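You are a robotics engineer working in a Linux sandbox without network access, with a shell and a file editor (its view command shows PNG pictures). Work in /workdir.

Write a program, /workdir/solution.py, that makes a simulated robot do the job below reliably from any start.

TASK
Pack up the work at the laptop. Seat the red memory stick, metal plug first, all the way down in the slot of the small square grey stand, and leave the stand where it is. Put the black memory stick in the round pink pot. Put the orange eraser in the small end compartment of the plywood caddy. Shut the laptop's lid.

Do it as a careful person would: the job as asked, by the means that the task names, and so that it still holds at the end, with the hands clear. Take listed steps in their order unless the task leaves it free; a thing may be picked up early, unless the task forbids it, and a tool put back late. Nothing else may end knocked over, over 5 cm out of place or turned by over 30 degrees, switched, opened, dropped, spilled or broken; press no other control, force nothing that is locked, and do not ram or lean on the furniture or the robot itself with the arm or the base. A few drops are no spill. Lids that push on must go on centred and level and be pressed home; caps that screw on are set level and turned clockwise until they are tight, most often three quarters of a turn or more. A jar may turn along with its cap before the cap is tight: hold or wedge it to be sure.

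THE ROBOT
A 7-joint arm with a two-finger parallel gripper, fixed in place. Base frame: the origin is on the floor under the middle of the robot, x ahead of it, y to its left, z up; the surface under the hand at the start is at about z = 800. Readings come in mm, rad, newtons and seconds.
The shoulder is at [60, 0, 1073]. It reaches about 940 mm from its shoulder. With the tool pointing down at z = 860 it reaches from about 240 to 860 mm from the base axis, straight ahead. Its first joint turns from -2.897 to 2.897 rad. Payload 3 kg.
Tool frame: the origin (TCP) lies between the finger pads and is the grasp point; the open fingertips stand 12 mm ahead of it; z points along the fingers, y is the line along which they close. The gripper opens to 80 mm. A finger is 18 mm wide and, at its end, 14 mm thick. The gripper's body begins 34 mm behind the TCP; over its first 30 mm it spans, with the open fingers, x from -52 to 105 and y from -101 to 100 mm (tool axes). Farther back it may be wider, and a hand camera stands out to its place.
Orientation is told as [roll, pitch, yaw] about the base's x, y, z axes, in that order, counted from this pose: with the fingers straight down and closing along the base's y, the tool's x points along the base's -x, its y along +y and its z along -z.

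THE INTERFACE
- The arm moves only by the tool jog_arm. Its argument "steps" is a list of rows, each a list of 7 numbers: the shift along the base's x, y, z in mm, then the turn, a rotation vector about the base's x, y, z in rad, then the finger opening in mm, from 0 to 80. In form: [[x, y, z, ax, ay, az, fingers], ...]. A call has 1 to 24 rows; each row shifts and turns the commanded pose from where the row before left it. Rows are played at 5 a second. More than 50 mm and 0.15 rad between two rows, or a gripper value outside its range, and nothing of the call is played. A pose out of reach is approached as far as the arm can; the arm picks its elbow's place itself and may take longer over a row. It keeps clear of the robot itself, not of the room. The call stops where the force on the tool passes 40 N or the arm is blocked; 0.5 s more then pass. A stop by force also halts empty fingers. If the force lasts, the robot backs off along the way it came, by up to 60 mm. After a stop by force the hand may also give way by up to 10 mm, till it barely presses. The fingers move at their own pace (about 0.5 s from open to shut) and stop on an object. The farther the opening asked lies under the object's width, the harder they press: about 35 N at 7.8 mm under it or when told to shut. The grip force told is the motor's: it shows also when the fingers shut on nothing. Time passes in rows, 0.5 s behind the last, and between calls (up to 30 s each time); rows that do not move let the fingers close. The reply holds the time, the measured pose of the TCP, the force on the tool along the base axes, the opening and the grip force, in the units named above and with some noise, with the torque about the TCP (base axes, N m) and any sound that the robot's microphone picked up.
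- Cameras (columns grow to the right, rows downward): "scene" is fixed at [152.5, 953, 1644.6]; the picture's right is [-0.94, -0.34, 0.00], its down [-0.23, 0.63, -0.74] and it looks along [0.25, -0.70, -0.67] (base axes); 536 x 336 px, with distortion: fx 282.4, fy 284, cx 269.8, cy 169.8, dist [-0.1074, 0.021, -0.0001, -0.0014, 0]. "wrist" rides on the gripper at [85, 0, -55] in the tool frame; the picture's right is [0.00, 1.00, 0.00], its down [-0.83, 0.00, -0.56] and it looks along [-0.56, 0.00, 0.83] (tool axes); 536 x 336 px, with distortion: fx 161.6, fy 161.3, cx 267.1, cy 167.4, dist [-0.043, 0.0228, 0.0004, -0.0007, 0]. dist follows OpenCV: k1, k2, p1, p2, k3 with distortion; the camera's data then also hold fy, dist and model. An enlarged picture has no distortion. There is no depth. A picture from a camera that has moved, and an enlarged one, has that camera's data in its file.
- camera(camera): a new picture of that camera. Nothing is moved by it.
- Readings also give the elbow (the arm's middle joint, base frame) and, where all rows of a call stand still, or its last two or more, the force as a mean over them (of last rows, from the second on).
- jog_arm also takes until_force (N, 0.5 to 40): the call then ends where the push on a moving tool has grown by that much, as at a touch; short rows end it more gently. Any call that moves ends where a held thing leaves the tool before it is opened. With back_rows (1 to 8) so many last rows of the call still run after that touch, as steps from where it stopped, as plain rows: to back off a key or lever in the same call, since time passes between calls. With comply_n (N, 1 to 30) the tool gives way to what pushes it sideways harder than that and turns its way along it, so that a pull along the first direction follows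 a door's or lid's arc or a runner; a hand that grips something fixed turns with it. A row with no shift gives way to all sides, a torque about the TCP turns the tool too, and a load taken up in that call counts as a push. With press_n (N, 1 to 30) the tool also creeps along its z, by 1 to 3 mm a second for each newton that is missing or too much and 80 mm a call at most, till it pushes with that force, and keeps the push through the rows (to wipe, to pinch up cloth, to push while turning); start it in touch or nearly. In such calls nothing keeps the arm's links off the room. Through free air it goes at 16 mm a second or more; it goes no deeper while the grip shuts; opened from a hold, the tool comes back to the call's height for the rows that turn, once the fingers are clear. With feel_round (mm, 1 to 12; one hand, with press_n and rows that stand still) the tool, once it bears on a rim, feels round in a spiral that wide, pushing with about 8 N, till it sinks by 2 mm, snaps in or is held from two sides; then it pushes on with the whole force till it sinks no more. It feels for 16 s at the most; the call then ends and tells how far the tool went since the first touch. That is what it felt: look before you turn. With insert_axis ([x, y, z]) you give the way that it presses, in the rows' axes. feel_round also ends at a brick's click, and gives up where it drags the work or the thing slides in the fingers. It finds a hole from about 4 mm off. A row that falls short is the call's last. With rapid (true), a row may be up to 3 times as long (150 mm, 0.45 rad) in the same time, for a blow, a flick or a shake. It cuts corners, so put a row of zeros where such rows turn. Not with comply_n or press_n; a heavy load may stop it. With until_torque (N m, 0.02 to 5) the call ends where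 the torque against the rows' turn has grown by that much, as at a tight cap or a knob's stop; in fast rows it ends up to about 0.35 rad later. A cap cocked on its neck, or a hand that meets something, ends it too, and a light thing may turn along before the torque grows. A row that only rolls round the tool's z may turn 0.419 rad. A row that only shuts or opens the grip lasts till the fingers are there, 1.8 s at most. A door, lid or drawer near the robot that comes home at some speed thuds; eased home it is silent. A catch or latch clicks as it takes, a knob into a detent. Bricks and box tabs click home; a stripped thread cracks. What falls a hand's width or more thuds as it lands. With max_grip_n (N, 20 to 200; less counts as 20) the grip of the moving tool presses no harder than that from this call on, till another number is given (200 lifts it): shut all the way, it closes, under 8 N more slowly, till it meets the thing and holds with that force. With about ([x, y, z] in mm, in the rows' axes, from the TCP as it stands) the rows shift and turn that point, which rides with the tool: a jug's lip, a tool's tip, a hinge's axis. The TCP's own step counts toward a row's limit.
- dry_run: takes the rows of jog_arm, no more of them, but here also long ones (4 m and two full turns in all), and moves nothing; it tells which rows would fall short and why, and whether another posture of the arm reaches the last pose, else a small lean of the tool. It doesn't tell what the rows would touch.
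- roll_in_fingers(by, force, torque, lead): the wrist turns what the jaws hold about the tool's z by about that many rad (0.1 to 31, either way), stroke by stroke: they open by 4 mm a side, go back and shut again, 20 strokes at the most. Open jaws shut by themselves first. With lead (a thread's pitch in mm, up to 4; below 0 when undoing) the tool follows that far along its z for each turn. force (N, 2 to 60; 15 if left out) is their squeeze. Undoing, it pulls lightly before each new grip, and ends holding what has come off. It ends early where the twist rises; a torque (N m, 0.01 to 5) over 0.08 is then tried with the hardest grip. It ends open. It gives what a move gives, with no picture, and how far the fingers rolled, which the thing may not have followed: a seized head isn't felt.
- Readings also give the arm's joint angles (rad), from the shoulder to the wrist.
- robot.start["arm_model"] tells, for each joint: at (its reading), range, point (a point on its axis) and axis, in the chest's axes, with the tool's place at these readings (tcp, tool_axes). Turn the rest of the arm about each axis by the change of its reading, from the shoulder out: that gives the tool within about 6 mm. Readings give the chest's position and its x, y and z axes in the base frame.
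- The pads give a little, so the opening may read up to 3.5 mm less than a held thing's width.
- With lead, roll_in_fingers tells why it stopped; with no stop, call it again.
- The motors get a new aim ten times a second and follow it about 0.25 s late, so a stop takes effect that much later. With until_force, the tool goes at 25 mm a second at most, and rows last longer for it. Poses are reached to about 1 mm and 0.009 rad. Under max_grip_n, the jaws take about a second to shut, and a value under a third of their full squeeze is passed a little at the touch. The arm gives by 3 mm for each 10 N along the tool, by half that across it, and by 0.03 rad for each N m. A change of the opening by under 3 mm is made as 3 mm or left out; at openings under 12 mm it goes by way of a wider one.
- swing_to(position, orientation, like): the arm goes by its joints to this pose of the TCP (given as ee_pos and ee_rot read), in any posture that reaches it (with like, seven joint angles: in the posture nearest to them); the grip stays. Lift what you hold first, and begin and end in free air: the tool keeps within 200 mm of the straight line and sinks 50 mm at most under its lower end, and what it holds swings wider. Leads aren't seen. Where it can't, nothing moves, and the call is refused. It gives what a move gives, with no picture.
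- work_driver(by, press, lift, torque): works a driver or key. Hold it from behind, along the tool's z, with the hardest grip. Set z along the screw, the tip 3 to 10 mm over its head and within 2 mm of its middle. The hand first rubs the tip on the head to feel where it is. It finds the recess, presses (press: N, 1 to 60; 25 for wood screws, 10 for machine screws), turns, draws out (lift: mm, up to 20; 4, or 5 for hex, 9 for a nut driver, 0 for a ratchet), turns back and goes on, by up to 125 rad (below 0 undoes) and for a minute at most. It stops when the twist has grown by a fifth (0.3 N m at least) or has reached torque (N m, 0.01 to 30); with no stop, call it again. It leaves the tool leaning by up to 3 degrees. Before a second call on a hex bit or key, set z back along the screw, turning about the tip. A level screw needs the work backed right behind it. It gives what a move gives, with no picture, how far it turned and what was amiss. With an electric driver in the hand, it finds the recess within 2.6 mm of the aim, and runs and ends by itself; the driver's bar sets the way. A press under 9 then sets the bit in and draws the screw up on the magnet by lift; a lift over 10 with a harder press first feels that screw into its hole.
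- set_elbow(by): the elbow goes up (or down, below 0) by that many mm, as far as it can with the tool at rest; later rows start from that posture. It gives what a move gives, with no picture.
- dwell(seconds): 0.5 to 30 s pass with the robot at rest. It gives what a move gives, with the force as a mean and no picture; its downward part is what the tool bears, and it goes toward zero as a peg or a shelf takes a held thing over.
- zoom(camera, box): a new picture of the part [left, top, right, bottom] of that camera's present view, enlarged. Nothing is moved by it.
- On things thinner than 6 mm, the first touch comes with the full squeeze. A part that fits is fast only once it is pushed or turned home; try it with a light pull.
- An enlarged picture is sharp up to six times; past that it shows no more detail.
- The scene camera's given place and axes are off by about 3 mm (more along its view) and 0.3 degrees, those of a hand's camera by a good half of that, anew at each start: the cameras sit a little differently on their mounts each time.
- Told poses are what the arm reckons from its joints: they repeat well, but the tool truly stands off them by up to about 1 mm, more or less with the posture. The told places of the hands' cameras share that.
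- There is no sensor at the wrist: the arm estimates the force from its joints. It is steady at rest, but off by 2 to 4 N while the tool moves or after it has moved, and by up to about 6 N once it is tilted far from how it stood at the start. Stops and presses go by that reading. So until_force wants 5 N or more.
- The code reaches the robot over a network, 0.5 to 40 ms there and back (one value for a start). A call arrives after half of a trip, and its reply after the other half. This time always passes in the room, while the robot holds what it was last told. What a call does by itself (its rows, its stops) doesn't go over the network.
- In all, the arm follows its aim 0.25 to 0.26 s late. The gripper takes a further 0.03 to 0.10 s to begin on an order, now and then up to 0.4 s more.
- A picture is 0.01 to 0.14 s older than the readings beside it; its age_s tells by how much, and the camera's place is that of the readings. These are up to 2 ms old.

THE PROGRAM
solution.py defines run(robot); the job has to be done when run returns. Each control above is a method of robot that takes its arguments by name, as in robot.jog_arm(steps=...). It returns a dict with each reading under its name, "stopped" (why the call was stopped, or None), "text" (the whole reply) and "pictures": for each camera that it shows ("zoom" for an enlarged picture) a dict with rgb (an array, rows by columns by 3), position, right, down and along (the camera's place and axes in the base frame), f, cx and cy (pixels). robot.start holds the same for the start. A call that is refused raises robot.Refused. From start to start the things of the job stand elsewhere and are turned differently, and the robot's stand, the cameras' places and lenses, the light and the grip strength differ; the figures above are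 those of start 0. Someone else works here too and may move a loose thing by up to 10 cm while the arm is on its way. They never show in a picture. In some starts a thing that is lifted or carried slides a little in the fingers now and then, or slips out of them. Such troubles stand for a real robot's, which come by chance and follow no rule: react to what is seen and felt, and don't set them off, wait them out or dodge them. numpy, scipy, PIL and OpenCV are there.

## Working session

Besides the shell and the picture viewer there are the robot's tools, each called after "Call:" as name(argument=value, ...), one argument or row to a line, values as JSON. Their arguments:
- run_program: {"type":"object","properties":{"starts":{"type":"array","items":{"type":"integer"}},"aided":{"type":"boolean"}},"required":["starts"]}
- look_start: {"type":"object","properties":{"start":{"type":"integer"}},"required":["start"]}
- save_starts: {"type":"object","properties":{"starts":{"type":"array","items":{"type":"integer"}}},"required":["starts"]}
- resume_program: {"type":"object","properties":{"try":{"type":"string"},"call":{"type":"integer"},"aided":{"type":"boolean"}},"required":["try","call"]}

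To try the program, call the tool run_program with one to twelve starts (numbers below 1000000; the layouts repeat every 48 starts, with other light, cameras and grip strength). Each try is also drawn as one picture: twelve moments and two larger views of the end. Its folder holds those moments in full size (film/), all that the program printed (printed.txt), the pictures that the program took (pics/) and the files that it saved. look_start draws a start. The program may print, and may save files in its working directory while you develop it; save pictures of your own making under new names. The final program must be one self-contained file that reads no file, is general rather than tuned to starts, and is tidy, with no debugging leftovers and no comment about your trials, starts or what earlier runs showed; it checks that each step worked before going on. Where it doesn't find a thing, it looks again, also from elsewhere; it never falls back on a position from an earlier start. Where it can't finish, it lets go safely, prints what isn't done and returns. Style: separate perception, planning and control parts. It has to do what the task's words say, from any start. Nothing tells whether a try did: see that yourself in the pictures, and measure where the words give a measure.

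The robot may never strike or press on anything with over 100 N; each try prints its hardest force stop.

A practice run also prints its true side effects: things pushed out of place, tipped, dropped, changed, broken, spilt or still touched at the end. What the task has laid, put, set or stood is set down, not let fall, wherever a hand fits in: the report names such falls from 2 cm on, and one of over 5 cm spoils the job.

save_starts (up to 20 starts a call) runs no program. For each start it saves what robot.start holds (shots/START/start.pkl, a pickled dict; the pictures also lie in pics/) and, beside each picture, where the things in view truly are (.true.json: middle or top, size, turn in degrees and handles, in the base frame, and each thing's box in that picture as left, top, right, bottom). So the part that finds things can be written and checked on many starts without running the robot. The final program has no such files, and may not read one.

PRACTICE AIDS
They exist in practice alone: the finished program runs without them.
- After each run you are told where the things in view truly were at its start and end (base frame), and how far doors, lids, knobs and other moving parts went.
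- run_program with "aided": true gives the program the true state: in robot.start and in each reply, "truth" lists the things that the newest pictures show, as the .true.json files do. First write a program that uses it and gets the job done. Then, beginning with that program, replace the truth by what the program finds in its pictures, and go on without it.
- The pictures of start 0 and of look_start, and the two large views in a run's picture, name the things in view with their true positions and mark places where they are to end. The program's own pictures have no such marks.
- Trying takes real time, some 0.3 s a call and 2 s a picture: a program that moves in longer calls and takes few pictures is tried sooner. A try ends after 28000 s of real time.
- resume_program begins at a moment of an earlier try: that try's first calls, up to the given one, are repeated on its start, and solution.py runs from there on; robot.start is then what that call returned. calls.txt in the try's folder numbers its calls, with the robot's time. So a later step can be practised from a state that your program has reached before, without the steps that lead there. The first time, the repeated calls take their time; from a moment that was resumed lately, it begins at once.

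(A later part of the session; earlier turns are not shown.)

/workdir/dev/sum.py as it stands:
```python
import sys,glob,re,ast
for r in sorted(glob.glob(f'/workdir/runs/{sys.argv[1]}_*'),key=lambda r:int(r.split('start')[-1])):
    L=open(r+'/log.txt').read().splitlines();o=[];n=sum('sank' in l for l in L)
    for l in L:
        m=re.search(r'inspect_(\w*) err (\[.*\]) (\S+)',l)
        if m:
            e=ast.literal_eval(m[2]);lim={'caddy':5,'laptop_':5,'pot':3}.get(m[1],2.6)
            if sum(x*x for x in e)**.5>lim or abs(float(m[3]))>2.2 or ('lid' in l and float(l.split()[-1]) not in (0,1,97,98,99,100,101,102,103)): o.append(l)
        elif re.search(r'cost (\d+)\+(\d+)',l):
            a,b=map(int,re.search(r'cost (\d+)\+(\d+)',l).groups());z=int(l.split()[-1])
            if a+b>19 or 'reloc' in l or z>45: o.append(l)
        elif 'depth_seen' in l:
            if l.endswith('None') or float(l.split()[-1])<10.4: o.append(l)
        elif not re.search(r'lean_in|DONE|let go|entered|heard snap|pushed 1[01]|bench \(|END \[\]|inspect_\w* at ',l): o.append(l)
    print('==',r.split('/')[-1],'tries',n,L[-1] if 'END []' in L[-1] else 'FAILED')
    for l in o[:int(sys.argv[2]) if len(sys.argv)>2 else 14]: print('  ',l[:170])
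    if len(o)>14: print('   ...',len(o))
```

Call:
run_program(
  starts=[6,15,16,17,18,19,20,21,22,23,24,25],
  aided=true,
)

```text
start 6: the program ran to its end; ended at 383 s after 237 calls; force stops 0; side effects: none; picture: runs/023_start6/film.png
truly, at the start (base frame, mm): red memory stick middle [273.0, 216.0, 804.0], turned -45.0 degrees; memory stick stand middle [589.0, 346.0, 808.0], turned -81.0 degrees; memory stick middle [174.0, 287.0, 804.0], turned -45.0 degrees; printed pot middle [59.0, 588.0, 822.0], turned -85.0 degrees; eraser middle [479.0, 278.0, 806.0], turned -141.0 degrees; plywood caddy middle [680.0, 477.0, 833.0], turned 138.0 degrees; laptop lid middle [720.0, 102.0, 919.0], turned to 100.0 degrees (shut 0.0, open 125.0); clean print sheet middle [419.0, 426.0, 801.0], turned -45.0 degrees; sponge middle [269.0, 523.0, 816.0]; coiled usb lead middle [628.0, 523.0, 866.0], turned -130.0 degrees
truly, at the end (base frame, mm): red memory stick middle [588.0, 344.0, 830.0], turned 99.0 degrees; memory stick stand middle [588.0, 343.0, 808.0], turned -81.0 degrees; memory stick middle [48.0, 591.0, 827.0], turned -105.0 degrees; printed pot middle [55.0, 588.0, 822.0], turned -84.0 degrees; eraser middle [586.0, 542.0, 823.0], turned 165.0 degrees; plywood caddy middle [680.0, 477.0, 833.0], turned 138.0 degrees; laptop lid middle [630.0, 13.0, 813.0], turned to -0.0 degrees (shut 0.0, open 125.0); laptop middle [630.0, 13.0, 805.0], turned -45.0 degrees
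truly, parts that move: laptop lid turns from 0 (shut) to 125 (open) degrees: 100 at the start, -0 to 100 on the way, -0 at the end; pliers handle turns from 0 (shut) to 28 (open) degrees: 0 at the start, 0 to 0 on the way, 0 at the end; spray cleaner trigger turns from 0 (shut) to 20 (open) degrees: -0 at the start, -0 to -0 on the way, -0 at the end
done

start 15: the program ran to its end; ended at 14 s after 18 calls; force stops 0; side effects: none; picture: runs/023_start15/film.png
truly, at the start (base frame, mm): red memory stick middle [140.0, 396.0, 804.0], turned 0.0 degrees; memory stick stand middle [160.0, 314.0, 808.0], turned 44.0 degrees; memory stick middle [20.0, 376.0, 804.0], turned 0.0 degrees; printed pot middle [122.0, 485.0, 822.0], turned -112.0 degrees; eraser middle [334.0, 495.0, 806.0], turned 25.0 degrees; plywood caddy middle [149.0, 884.0, 833.0], turned -175.0 degrees; laptop lid middle [536.0, 631.0, 919.0], turned to 100.0 degrees (shut 0.0, open 125.0); sponge middle [-80.0, 610.0, 816.0]; full white filament spool middle [-170.0, 870.0, 1273.0], turned 0.0 degrees
truly, at the end (base frame, mm): red memory stick middle [140.0, 396.0, 804.0], turned 0.0 degrees; memory stick stand middle [160.0, 314.0, 808.0], turned 44.0 degrees; memory stick middle [20.0, 376.0, 804.0], turned 0.0 degrees; printed pot middle [122.0, 485.0, 822.0], turned -112.0 degrees; eraser middle [334.0, 495.0, 806.0], turned 25.0 degrees; plywood caddy middle [149.0, 884.0, 833.0], turned -175.0 degrees; laptop lid middle [536.0, 631.0, 919.0], turned to 100.0 degrees (shut 0.0, open 125.0); sponge middle [-80.0, 610.0, 816.0]
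truly, parts that move: laptop lid turns from 0 (shut) to 125 (open) degrees: 100 at the start, 100 to 100 on the way, 100 at the end
['the red stick is not seated in its stand: the hand has no room', 'the black stick is not in the pot: the hand has no room', "the eraser is not in the caddy's end compartment: the hand has no room", "the laptop's lid is not shut: the hand has no room"]

start 16: the program ran to its end; ended at 262 s after 166 calls; force stops 0; side effects: none; picture: runs/023_start16/film.png
truly, at the start (base frame, mm): red memory stick middle [396.0, 260.0, 804.0], turned -90.0 degrees; memory stick stand middle [424.0, 92.0, 808.0], turned 32.0 degrees; memory stick middle [376.0, 380.0, 804.0], turned -90.0 degrees; printed pot middle [400.0, 535.0, 822.0], turned 135.0 degrees; eraser middle [717.0, 69.0, 806.0], turned 159.0 degrees; plywood caddy middle [890.0, 183.0, 833.0], turned -87.0 degrees; laptop lid middle [631.0, -136.0, 919.0], turned to 100.0 degrees (shut 0.0, open 125.0)
truly, at the end (base frame, mm): red memory stick middle [426.0, 93.0, 830.0], turned -149.0 degrees; memory stick stand middle [426.0, 93.0, 808.0], turned 32.0 degrees; memory stick middle [409.0, 536.0, 828.0], turned -112.0 degrees; printed pot middle [400.0, 537.0, 822.0], turned 134.0 degrees; eraser middle [880.0, 68.0, 810.0], turned -87.0 degrees; plywood caddy middle [890.0, 183.0, 833.0], turned -87.0 degrees; laptop lid middle [504.0, -136.0, 813.0], turned to -0.0 degrees (shut 0.0, open 125.0); laptop middle [504.0, -136.0, 805.0], turned -90.0 degrees
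truly, parts that move: laptop lid turns from 0 (shut) to 125 (open) degrees: 100 at the start, -0 to 100 on the way, -0 at the end; pliers handle turns from 0 (shut) to 28 (open) degrees: 0 at the start, 0 to 0 on the way, 0 at the end
done

start 17: the program ran to its end; ended at 289 s after 185 calls; force stops 1, the hardest at 40 N; side effects: none; picture: runs/023_start17/film.png
truly, at the start (base frame, mm): red memory stick middle [346.0, 210.0, 804.0], turned -90.0 degrees; memory stick stand middle [588.0, 88.0, 808.0], turned 90.0 degrees; memory stick middle [326.0, 330.0, 804.0], turned -90.0 degrees; printed pot middle [446.0, 522.0, 822.0], turned 78.0 degrees; eraser middle [766.0, 196.0, 806.0], turned 109.0 degrees; plywood caddy middle [874.0, 200.0, 833.0], turned -90.0 degrees; laptop lid middle [581.0, -187.0, 919.0], turned to 100.0 degrees (shut 0.0, open 125.0)
truly, at the end (base frame, mm): red memory stick middle [589.0, 90.0, 830.0], turned 90.0 degrees; memory stick stand middle [588.0, 89.0, 808.0], turned 91.0 degrees; memory stick middle [453.0, 515.0, 828.0], turned -130.0 degrees; printed pot middle [446.0, 522.0, 822.0], turned 78.0 degrees; eraser middle [855.0, 97.0, 835.0], turned -116.0 degrees; plywood caddy middle [874.0, 200.0, 833.0], turned -90.0 degrees; laptop lid middle [454.0, -187.0, 813.0], turned to -0.0 degrees (shut 0.0, open 125.0); laptop middle [454.0, -187.0, 805.0], turned -90.0 degrees
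truly, parts that move: laptop lid turns from 0 (shut) to 125 (open) degrees: 100 at the start, -0 to 100 on the way, -0 at the end; pliers handle turns from 0 (shut) to 28 (open) degrees: 0 at the start, 0 to 0 on the way, 0 at the end; spray cleaner trigger turns from 0 (shut) to 20 (open) degrees: -0 at the start, -0 to -0 on the way, -0 at the end
done

start 18: the program ran to its end; ended at 354 s after 225 calls; force stops 0; side effects: eraser was let fall 3 cm into its place; picture: runs/023_start18/film.png
truly, at the start (base frame, mm): red memory stick middle [346.0, 210.0, 804.0], turned -90.0 degrees; memory stick stand middle [309.0, 155.0, 808.0], turned 133.0 degrees; memory stick middle [326.0, 330.0, 804.0], turned -90.0 degrees; printed pot middle [255.0, 442.0, 822.0], turned -102.0 degrees; eraser middle [398.0, 5.0, 806.0], turned -176.0 degrees; plywood caddy middle [873.0, 200.0, 833.0], turned -90.0 degrees; laptop lid middle [581.0, -186.0, 919.0], turned to 100.0 degrees (shut 0.0, open 125.0); laptop middle [454.0, -186.0, 805.0], turned -90.0 degrees
truly, at the end (base frame, mm): red memory stick middle [311.0, 155.0, 830.0], turned -48.0 degrees; memory stick stand middle [310.0, 156.0, 808.0], turned 132.0 degrees; printed pot middle [255.0, 442.0, 822.0], turned -102.0 degrees; eraser middle [853.0, 87.0, 810.0], turned -90.0 degrees; plywood caddy middle [874.0, 200.0, 833.0], turned -90.0 degrees; laptop lid middle [454.0, -186.0, 813.0], turned to -0.0 degrees (shut 0.0, open 125.0); laptop middle [454.0, -186.0, 805.0], turned -90.0 degrees
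truly, parts that move: laptop lid turns from 0 (shut) to 125 (open) degrees: 100 at the start, -0 to 100 on the way, -0 at the end; pliers handle turns from 0 (shut) to 28 (open) degrees: 0 at the start, 0 to 0 on the way, 0 at the end
done

start 19: the program ran to its end; ended at 339 s after 226 calls; force stops 0; side effects: eraser was let fall 3 cm into its place; picture: runs/023_start19/film.png
truly, at the start (base frame, mm): red memory stick middle [238.0, 322.0, 804.0], turned -45.0 degrees; memory stick stand middle [472.0, 279.0, 808.0], turned -156.0 degrees; memory stick middle [139.0, 393.0, 804.0], turned -45.0 degrees; printed pot middle [124.0, 534.0, 822.0], turned -112.0 degrees; eraser middle [363.0, 327.0, 806.0], turned 70.0 degrees; plywood caddy middle [611.0, 683.0, 833.0], turned -51.0 degrees; laptop lid middle [684.0, 209.0, 919.0], turned to 100.0 degrees (shut 0.0, open 125.0)
truly, at the end (base frame, mm): red memory stick middle [474.0, 281.0, 830.0], turned 24.0 degrees; memory stick stand middle [473.0, 281.0, 808.0], turned -156.0 degrees; printed pot middle [124.0, 533.0, 822.0], turned -112.0 degrees; eraser middle [672.0, 585.0, 810.0], turned 89.0 degrees; plywood caddy middle [611.0, 683.0, 833.0], turned -51.0 degrees; laptop lid middle [595.0, 119.0, 813.0], turned to -0.0 degrees (shut 0.0, open 125.0); laptop middle [595.0, 119.0, 805.0], turned -45.0 degrees
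truly, parts that move: laptop lid turns from 0 (shut) to 125 (open) degrees: 100 at the start, -0 to 100 on the way, -0 at the end; pliers handle turns from 0 (shut) to 28 (open) degrees: 0 at the start, 0 to 0 on the way, 0 at the end
done

start 20: the program ran to its end; ended at 409 s after 307 calls; force stops 0; side effects: stick stand was pushed out of place; picture: runs/023_start20/film.png
truly, at the start (base frame, mm): red memory stick middle [396.0, 160.0, 804.0], turned -90.0 degrees; memory stick stand middle [411.0, 75.0, 808.0], turned -158.0 degrees; memory stick middle [376.0, 280.0, 804.0], turned -90.0 degrees; printed pot middle [421.0, 525.0, 822.0], turned -37.0 degrees; eraser middle [565.0, 31.0, 806.0], turned -44.0 degrees; plywood caddy middle [858.0, 165.0, 833.0], turned 94.0 degrees; laptop lid middle [631.0, -236.0, 919.0], turned to 100.0 degrees (shut 0.0, open 125.0)
truly, at the end (base frame, mm): red memory stick middle [376.0, 375.0, 830.0], turned -67.0 degrees; memory stick stand middle [377.0, 375.0, 808.0], turned -66.0 degrees; printed pot middle [423.0, 527.0, 822.0], turned -39.0 degrees; eraser middle [829.0, 277.0, 810.0], turned -88.0 degrees; plywood caddy middle [858.0, 165.0, 833.0], turned 94.0 degrees; laptop lid middle [504.0, -236.0, 813.0], turned to -0.0 degrees (shut 0.0, open 125.0)
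truly, parts that move: laptop lid turns from 0 (shut) to 125 (open) degrees: 100 at the start, -0 to 100 on the way, -0 at the end; pliers handle turns from 0 (shut) to 28 (open) degrees: 0 at the start, 0 to 0 on the way, 0 at the end; spray cleaner trigger turns from 0 (shut) to 20 (open) degrees: -0 at the start, -0 to -0 on the way, -0 at the end
['the red stick is not seated in its stand: the stand was not found']

start 21: the program ran to its end; ended at 272 s after 163 calls; force stops 0; side effects: none; picture: runs/023_start21/film.png
truly, at the start (base frame, mm): red memory stick middle [308.0, 181.0, 804.0], turned -45.0 degrees; memory stick stand middle [411.0, 46.0, 808.0], turned -52.0 degrees; memory stick middle [209.0, 252.0, 804.0], turned -45.0 degrees; printed pot middle [317.0, 322.0, 822.0], turned -140.0 degrees; eraser middle [495.0, 120.0, 806.0], turned -22.0 degrees; plywood caddy middle [770.0, 433.0, 833.0], turned -45.0 degrees; laptop lid middle [755.0, 67.0, 919.0], turned to 100.0 degrees (shut 0.0, open 125.0)
truly, at the end (base frame, mm): red memory stick middle [412.0, 47.0, 830.0], turned 127.0 degrees; memory stick stand middle [411.0, 47.0, 808.0], turned -52.0 degrees; memory stick middle [313.0, 329.0, 828.0], turned -142.0 degrees; printed pot middle [317.0, 323.0, 822.0], turned -140.0 degrees; eraser middle [844.0, 347.0, 824.0], turned -67.0 degrees; plywood caddy middle [770.0, 433.0, 833.0], turned -45.0 degrees; laptop lid middle [665.0, -23.0, 813.0], turned to -0.0 degrees (shut 0.0, open 125.0); laptop middle [665.0, -23.0, 805.0], turned -45.0 degrees
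truly, parts that move: laptop lid turns from 0 (shut) to 125 (open) degrees: 100 at the start, -0 to 100 on the way, -0 at the end; pliers handle turns from 0 (shut) to 28 (open) degrees: 0 at the start, 0 to 0 on the way, 0 at the end
done

start 22: the program ran to its end; ended at 505 s after 360 calls; force stops 0; side effects: glue stick tipped; glue stick was pushed out of place; stick stand was pushed out of place; picture: runs/023_start22/film.png
truly, at the start (base frame, mm): red memory stick middle [346.0, 210.0, 804.0], turned -90.0 degrees; memory stick stand middle [432.0, 38.0, 808.0], turned 67.0 degrees; memory stick middle [326.0, 330.0, 804.0], turned -90.0 degrees; printed pot middle [429.0, 474.0, 822.0], turned 61.0 degrees; eraser middle [823.0, 15.0, 806.0], turned -11.0 degrees; plywood caddy middle [874.0, 200.0, 833.0], turned -90.0 degrees; laptop lid middle [581.0, -187.0, 919.0], turned to 100.0 degrees (shut 0.0, open 125.0)
truly, at the end (base frame, mm): red memory stick middle [525.0, 50.0, 831.0], turned -113.0 degrees; memory stick stand middle [525.0, 49.0, 808.0], turned 67.0 degrees; memory stick middle [439.0, 474.0, 829.0], turned 66.0 degrees; printed pot middle [429.0, 474.0, 822.0], turned 61.0 degrees; eraser middle [858.0, 94.0, 833.0], turned -116.0 degrees; plywood caddy middle [874.0, 200.0, 833.0], turned -90.0 degrees; laptop lid middle [454.0, -187.0, 813.0], turned to -0.0 degrees (shut 0.0, open 125.0); laptop middle [454.0, -187.0, 805.0], turned -90.0 degrees
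truly, parts that move: laptop lid turns from 0 (shut) to 125 (open) degrees: 100 at the start, -0 to 100 on the way, -0 at the end; pliers handle turns from 0 (shut) to 28 (open) degrees: 0 at the start, 0 to 0 on the way, 0 at the end; spray cleaner trigger turns from 0 (shut) to 20 (open) degrees: -0 at the start, -0 to -0 on the way, -0 at the end
['the red stick is not seated in its stand: the stand was not found']

start 23: the program ran to its end; ended at 403 s after 232 calls; force stops 1, the hardest at 70 N; side effects: none; picture: runs/023_start23/film.png
truly, at the start (base frame, mm): red memory stick middle [273.0, 216.0, 804.0], turned -45.0 degrees; memory stick stand middle [366.0, 40.0, 808.0], turned -10.0 degrees; memory stick middle [174.0, 287.0, 804.0], turned -45.0 degrees; printed pot middle [212.0, 239.0, 822.0], turned 22.0 degrees; eraser middle [591.0, 268.0, 806.0], turned 70.0 degrees; plywood caddy middle [622.0, 550.0, 833.0], turned 134.0 degrees; laptop lid middle [720.0, 103.0, 919.0], turned to 100.0 degrees (shut 0.0, open 125.0)
truly, at the end (base frame, mm): red memory stick middle [368.0, 41.0, 830.0], turned -10.0 degrees; memory stick stand middle [367.0, 41.0, 808.0], turned -10.0 degrees; printed pot middle [212.0, 239.0, 822.0], turned 22.0 degrees; eraser middle [534.0, 624.0, 810.0], turned 132.0 degrees; plywood caddy middle [622.0, 550.0, 833.0], turned 134.0 degrees; laptop lid middle [630.0, 13.0, 813.0], turned to -0.0 degrees (shut 0.0, open 125.0); laptop middle [630.0, 13.0, 805.0], turned -45.0 degrees
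truly, parts that move: laptop lid turns from 0 (shut) to 125 (open) degrees: 100 at the start, -0 to 100 on the way, -0 at the end; pliers handle turns from 0 (shut) to 28 (open) degrees: 0 at the start, 0 to 0 on the way, 0 at the end
done

start 24: the program ran to its end; ended at 276 s after 172 calls; force stops 0; side effects: none; picture: runs/023_start24/film.png
truly, at the start (base frame, mm): red memory stick middle [237.0, 323.0, 804.0], turned -45.0 degrees; memory stick stand middle [407.0, 234.0, 808.0], turned 70.0 degrees; memory stick middle [138.0, 393.0, 804.0], turned -45.0 degrees; printed pot middle [32.0, 591.0, 822.0], turned 173.0 degrees; eraser middle [479.0, 333.0, 806.0], turned 123.0 degrees; plywood caddy middle [695.0, 568.0, 833.0], turned 125.0 degrees; laptop lid middle [684.0, 209.0, 919.0], turned to 100.0 degrees (shut 0.0, open 125.0); laptop middle [594.0, 119.0, 805.0], turned -45.0 degrees
truly, at the end (base frame, mm): red memory stick middle [408.0, 234.0, 830.0], turned -110.0 degrees; memory stick stand middle [408.0, 234.0, 808.0], turned 70.0 degrees; printed pot middle [32.0, 592.0, 822.0], turned 173.0 degrees; eraser middle [599.0, 642.0, 835.0], turned 112.0 degrees; plywood caddy middle [695.0, 568.0, 833.0], turned 125.0 degrees; laptop lid middle [594.0, 119.0, 813.0], turned to -0.0 degrees (shut 0.0, open 125.0); laptop middle [594.0, 119.0, 805.0], turned -45.0 degrees
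truly, parts that move: laptop lid turns from 0 (shut) to 125 (open) degrees: 100 at the start, -0 to 100 on the way, -0 at the end; pliers handle turns from 0 (shut) to 28 (open) degrees: 0 at the start, 0 to 0 on the way, 0 at the end; spray cleaner trigger turns from 0 (shut) to 20 (open) degrees: -0 at the start, -0 to -0 on the way, -0 at the end
done

start 25: the program ran to its end; ended at 33 s after 37 calls; force stops 0; side effects: none; picture: runs/023_start25/film.png
truly, at the start (base frame, mm): red memory stick middle [237.0, 323.0, 804.0], turned -45.0 degrees; memory stick stand middle [455.0, 281.0, 808.0], turned 25.0 degrees; memory stick middle [138.0, 393.0, 804.0], turned -45.0 degrees; printed pot middle [46.0, 408.0, 822.0], turned -136.0 degrees; eraser middle [339.0, 357.0, 806.0], turned 131.0 degrees; plywood caddy middle [643.0, 608.0, 833.0], turned 127.0 degrees; laptop lid middle [684.0, 209.0, 919.0], turned to 100.0 degrees (shut 0.0, open 125.0); laptop middle [594.0, 119.0, 805.0], turned -45.0 degrees
truly, at the end (base frame, mm): red memory stick middle [237.0, 323.0, 804.0], turned -45.0 degrees; memory stick stand middle [455.0, 281.0, 808.0], turned 25.0 degrees; memory stick middle [138.0, 393.0, 804.0], turned -45.0 degrees; printed pot middle [46.0, 408.0, 822.0], turned -136.0 degrees; eraser middle [339.0, 357.0, 806.0], turned 131.0 degrees; plywood caddy middle [643.0, 608.0, 833.0], turned 127.0 degrees; laptop lid middle [684.0, 209.0, 919.0], turned to 100.0 degrees (shut 0.0, open 125.0)
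truly, parts that move: laptop lid turns from 0 (shut) to 125 (open) degrees: 100 at the start, 100 to 100 on the way, 100 at the end
['the red stick is not seated in its stand: the hand has no room', 'the black stick is not in the pot: the hand has no room', "the eraser is not in the caddy's end compartment: the hand has no room", "the laptop's lid is not shut: the hand has no room"]
```

```bash
cd /workdir; python3 dev/sum.py 023 | cut -c1-200
```

```text
== 023_start6 tries 2 [383|237] END [] cpu 49.69
   [57|43] plan_red_upright NOWAY the hand has no room
   [57|43] plan_relocation cost 2+1 gaps 45 45 mid z 4
   [94|67] STOP swing_to the held thing left the tool; the commanded pose is now the measured one [-0.6, 1.0, 0.5]
   [94|67] seat_red_stick NOWAY the red stick slipped out of the fingers
   [112|79] STOP swing_to the held thing left the tool; the commanded pose is now the measured one [-0.9, -1.0, -1.4]
   [112|79] seat_red_stick NOWAY the red stick slipped out of the fingers
   [118|83] v025_inspect_red err [1.6, 1.9, 0.0] -88.7
   [131|91] STOP swing_to the held thing left the tool; the commanded pose is now the measured one [-0.4, 1.6, 1.3]
   [131|91] seat_red_stick NOWAY the red stick slipped out of the fingers
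   [132|93] v027_inspect_red NONE
   [134|96] v029_inspect_red err [-0.2, 2.7, 0.0] 84.7
   [220|150] pushed 7.0 None
   [225|153] v037_depth_seen_ 5.9
   [227|156] v038_depth_seen_ 6.1
== 023_start15 tries 0 FAILED
   [14|18] END ['the red stick is not seated in its stand: the hand has no room', 'the black stick is not in the pot: the hand has no room', "the eraser is not in the caddy'
== 023_start16 tries 1 [262|166] END [] cpu 32.93
   [157|112] plan_eraser_into_caddy NOWAY the hand has no room
   [157|112] plan_relocation cost 3+2 gaps 9 28 mid z 6
== 023_start17 tries 1 [289|185] END [] cpu 38.14
   [34|27] v013_inspect_caddy err [-5.0, 0.3, 0.0] -0.1
   [123|84] STOP jog_arm stopped in row 11: the force on the tool passed its limit at 40 N (the readings are from after the stop); the  [0.4, 0.2, 0.7]
   [142|98] STOP swing_to the held thing left the tool; the commanded pose is now the measured one [-1.5, -1.0, -0.9]
   [142|98] put_black_stick NOWAY the black stick slipped out of the fingers
   [148|103] v031_inspect_black err [-3.7, 2.2, 0.0] -179.8
   [156|109] STOP jog_arm stopped in row 3: the held thing left the tool; the commanded pose is now the measured one [-0.4, 0.8, -1.0]
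   [156|109] put_black_stick NOWAY the black stick slipped out of the fingers
   [161|113] v034_inspect_black err [-3.5, 2.7, 0.0] 179.6
   [194|135] plan_eraser_into_caddy NOWAY the hand has no room
   [194|135] plan_relocation cost 6+3 gaps 7 20 mid z 6
== 023_start18 tries 1 [354|224] END [] cpu 52.7
   [72|52] REFUSED swing_to [1.33, -0.01, -0.47, 2.67, 1.99, -0.48, -0.73] [1.08, -0.01, -0.51, 2.67, 1.89, 0.05, -0.29] [441.26, 157.92, 888.72] the robot refused to move (
   [72|52] seat_red_stick NOWAY the arm didn't get through
   [109|73] STOP jog_arm stopped in row 7: the held thing left the tool; the commanded pose is now the measured one [1.0, -0.8, -0.6]
   [109|73] seat_red_stick NOWAY the red stick slipped out of the fingers
   [111|75] v023_inspect_red NONE
   [234|156] STOP jog_arm stopped in row 3: the held thing left the tool; the commanded pose is now the measured one [0.5, -0.9, 1.1]
   [234|156] put_eraser NOWAY the eraser slipped out of the fingers
   [261|173] STOP swing_to the held thing left the tool; the commanded pose is now the measured one [0.2, -1.8, 0.8]
   [261|173] put_eraser NOWAY the eraser slipped out of the fingers
   [286|188] STOP swing_to the held thing left the tool; the commanded pose is now the measured one [1.4, -0.1, 1.6]
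   [286|188] put_eraser NOWAY the eraser slipped out of the fingers
== 023_start19 tries 1 [339|226] END [] cpu 46.55
   [70|53] STOP swing_to the held thing left the tool; the commanded pose is now the measured one [1.9, 1.5, 0.2]
   [70|53] seat_red_stick NOWAY the red stick slipped out of the fingers
   [81|60] MOVED eraser [363.0, 327.0, 806.0] [313.0, 265.0, 806.0]
   [85|63] STOP swing_to the held thing left the tool; the commanded pose is now the measured one [-1.2, -0.6, 0.3]
   [85|63] seat_red_stick NOWAY the red stick slipped out of the fingers
   [87|65] v023_inspect_red NONE
   [128|93] STOP swing_to the held thing left the tool; the commanded pose is now the measured one [-0.7, -1.1, -0.7]
   [128|93] seat_red_stick NOWAY the red stick slipped out of the fingers
   [130|95] v030_inspect_red NONE
   [132|98] v032_inspect_red err [1.4, 2.2, 0.0] 90.6
   [250|175] v046_inspect_eraser NONE
   [267|186] STOP jog_arm stopped in row 3: the held thing left the tool; the commanded pose is now the measured one [-1.3, -1.1, -1.6]
   [267|186] put_eraser NOWAY the eraser slipped out of the fingers
   [276|193] v051_inspect_eraser NONE
== 023_start20 tries 1 FAILED
   [113|81] MOVED memory stick stand [412.0, 77.0, 808.0] [405.0, 74.0, 808.0]
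   [115|83] v026_depth_seen_ None
   [118|86] v027_depth_seen_ None
   [120|88] v028_inspect_red err [-1.4, 0.1, -5.0] -0.1
   [121|90] v029_depth_seen_ None
   [129|96] MOVED memory stick stand [404.0, 73.0, 808.0] [403.0, 73.0, 853.0]
   [130|97] MOVED memory stick stand [403.0, 73.0, 853.0] [410.0, 75.0, 862.0]
   [130|98] v031_confirms_stand DOUBT
   [131|99] MOVED memory stick stand [410.0, 75.0, 862.0] [388.0, 131.0, 902.0]
   [131|100] v032_inspect_stand NONE
   [133|102] MOVED memory stick stand [387.0, 132.0, 902.0] [361.0, 215.0, 902.0]
   [133|103] v034_inspect_stand NONE
   [135|104] MOVED memory stick stand [361.0, 215.0, 902.0] [321.0, 212.0, 902.0]
   [135|105] v035_inspect_stand NONE
   ... 74
== 023_start21 tries 1 [272|163] END [] cpu 53.05
   [211|133] v035_confirms_caddy DOUBT
   [221|139] v037_confirms_caddy DOUBT
== 023_start22 tries 1 FAILED
   [37|28] v013_inspect_caddy err [-5.2, -0.2, 0.0] -0.0
   [74|52] REFUSED swing_to [1.27, 0.06, -0.39, 2.69, 1.34, -0.21, -0.55] [1.04, 0.1, -0.38, 2.52, 1.23, 0.56, -0.05] [422.42, 315.64, 893.08] the robot refused to move (it 
   [74|52] seat_red_stick NOWAY the arm didn't get through
   [162|106] v028_depth_seen_ None
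   [164|109] v029_depth_seen_ None
   [168|112] v030_inspect_red err [0.2, 1.2, -5.0] 0.2
   [171|115] v031_depth_seen_ None
   [179|121] MOVED memory stick stand [437.0, 43.0, 808.0] [437.0, 44.0, 853.0]
   [180|122] MOVED memory stick stand [437.0, 44.0, 853.0] [432.0, 38.0, 862.0]
   [180|123] v033_confirms_stand DOUBT
   [182|124] MOVED memory stick stand [432.0, 38.0, 862.0] [419.0, 70.0, 881.0]
   [184|125] MOVED memory stick stand [419.0, 70.0, 881.0] [407.0, 96.0, 902.0]
   [184|126] v034_inspect_stand NONE
   [186|128] MOVED memory stick stand [407.0, 96.0, 902.0] [400.0, 1.0, 902.0]
   ... 136
== 023_start23 tries 1 [403|232] END [] cpu 89.24
   [54|42] plan_red_upright NOWAY the hand has no room
   [54|42] plan_relocation cost 2+1 gaps 11 16 mid z 4
   [93|66] STOP swing_to the held thing left the tool; the commanded pose is now the measured one [0.3, 1.0, -0.7]
   [93|66] seat_red_stick NOWAY the red stick slipped out of the fingers
   [95|68] v023_inspect_red err [0.1, -2.2, 0.0] -179.6
   [170|118] plan_black_into_pot NOWAY the hand has no room
   [170|118] plan_relocation cost 4+1 gaps 26 19 mid z 4
   [266|175] v042_confirms_caddy DOUBT
   [295|181] STOP swing_to the force on the tool passed its limit at 70 N (the readings are from after the stop); the commanded pose is n [-0.8, 0.4, 0.9]
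   [295|181] put_eraser NOWAY the arm didn't get through
   [344|204] v047_confirms_caddy DOUBT
   [357|211] v049_confirms_caddy DOUBT
== 023_start24 tries 1 [276|172] END [] cpu 39.79
   [188|123] MOVED eraser [479.0, 333.0, 806.0] [534.0, 365.0, 806.0]
   [188|124] v034_confirms_eraser DOUBT
   [188|124] put_eraser NOWAY the eraser has been moved
   [191|125] MOVED eraser [534.0, 365.0, 806.0] [548.0, 373.0, 806.0]
   [196|129] v036_inspect_eraser NONE
   [211|140] v040_confirms_caddy DOUBT
== 023_start25 tries 0 FAILED
   [17|22] bench None
   [33|37] END ['the red stick is not seated in its stand: the hand has no room', 'the black stick is not in the pot: the hand has no room', "the eraser is not in the caddy'
```

```bash
cd /workdir && wc -l src/* dev/*.py && ls runs | tail -20
```

```text
   144 src/10_head.py
   126 src/20_robot.py
   152 src/30_things.py
   147 src/40_view.py
   143 src/41_fit.py
    99 src/42_room.py
   298 src/43_things.py
   660 src/50_plan.py
    93 src/60_arm.py
    91 src/61_hand.py
   132 src/62_scout.py
    94 src/63_seat.py
   147 src/70_job.py
    46 dev/base.py
    28 dev/c1.py
   102 dev/dbg.py
    21 dev/ex1.py
    18 dev/ex2.py
    37 dev/ex3.py
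    20 dev/ex4.py
    16 dev/ex5.py
    21 dev/ex6.py
    30 dev/ex7.py
    12 dev/ex8.py
    13 dev/exh.py
    18 dev/grid.py
    18 dev/kin.py
    30 dev/lib.py
     6 dev/m.py
     3 dev/mk.py
    18 dev/mont.py
    24 dev/ortho.py
     9 dev/p1.py
    22 dev/p10.py
     8 dev/p11.py
    23 dev/p12.py
    15 dev/p13.py
    10 dev/p2.py
    29 dev/p3.py
    13 dev/p4.py
    13 dev/p5.py
    10 dev/p6.py
    16 dev/p7.py
    17 dev/p8.py
    14 dev/p9.py
     9 dev/pv.py
    16 dev/q1.py
    17 dev/q2.py
    10 dev/res.py
    17 dev/sum.py
     6 dev/t1.py
    38 dev/t10.py
    38 dev/t11.py
    38 dev/t11b.py
     8 dev/t12.py
     7 dev/t13.py
    19 dev/t14.py
    14 dev/t15.py
    21 dev/t2.py
    29 dev/t3.py
    13 dev/t4.py
    16 dev/t5.py
    10 dev/t6.py
    22 dev/t7.py
    17 dev/t8.py
    10 dev/t9.py
    10 dev/tab.py
    15 dev/tab2.py
    23 dev/truth.py
    11 dev/w1.py
  3440 total
021_start5
021_start7
022_start1
022_start10
022_start14
022_start2
022_start6
022_start8
023_start15
023_start16
023_start17
023_start18
023_start19
023_start20
023_start21
023_start22
023_start23
023_start24
023_start25
023_start6
```

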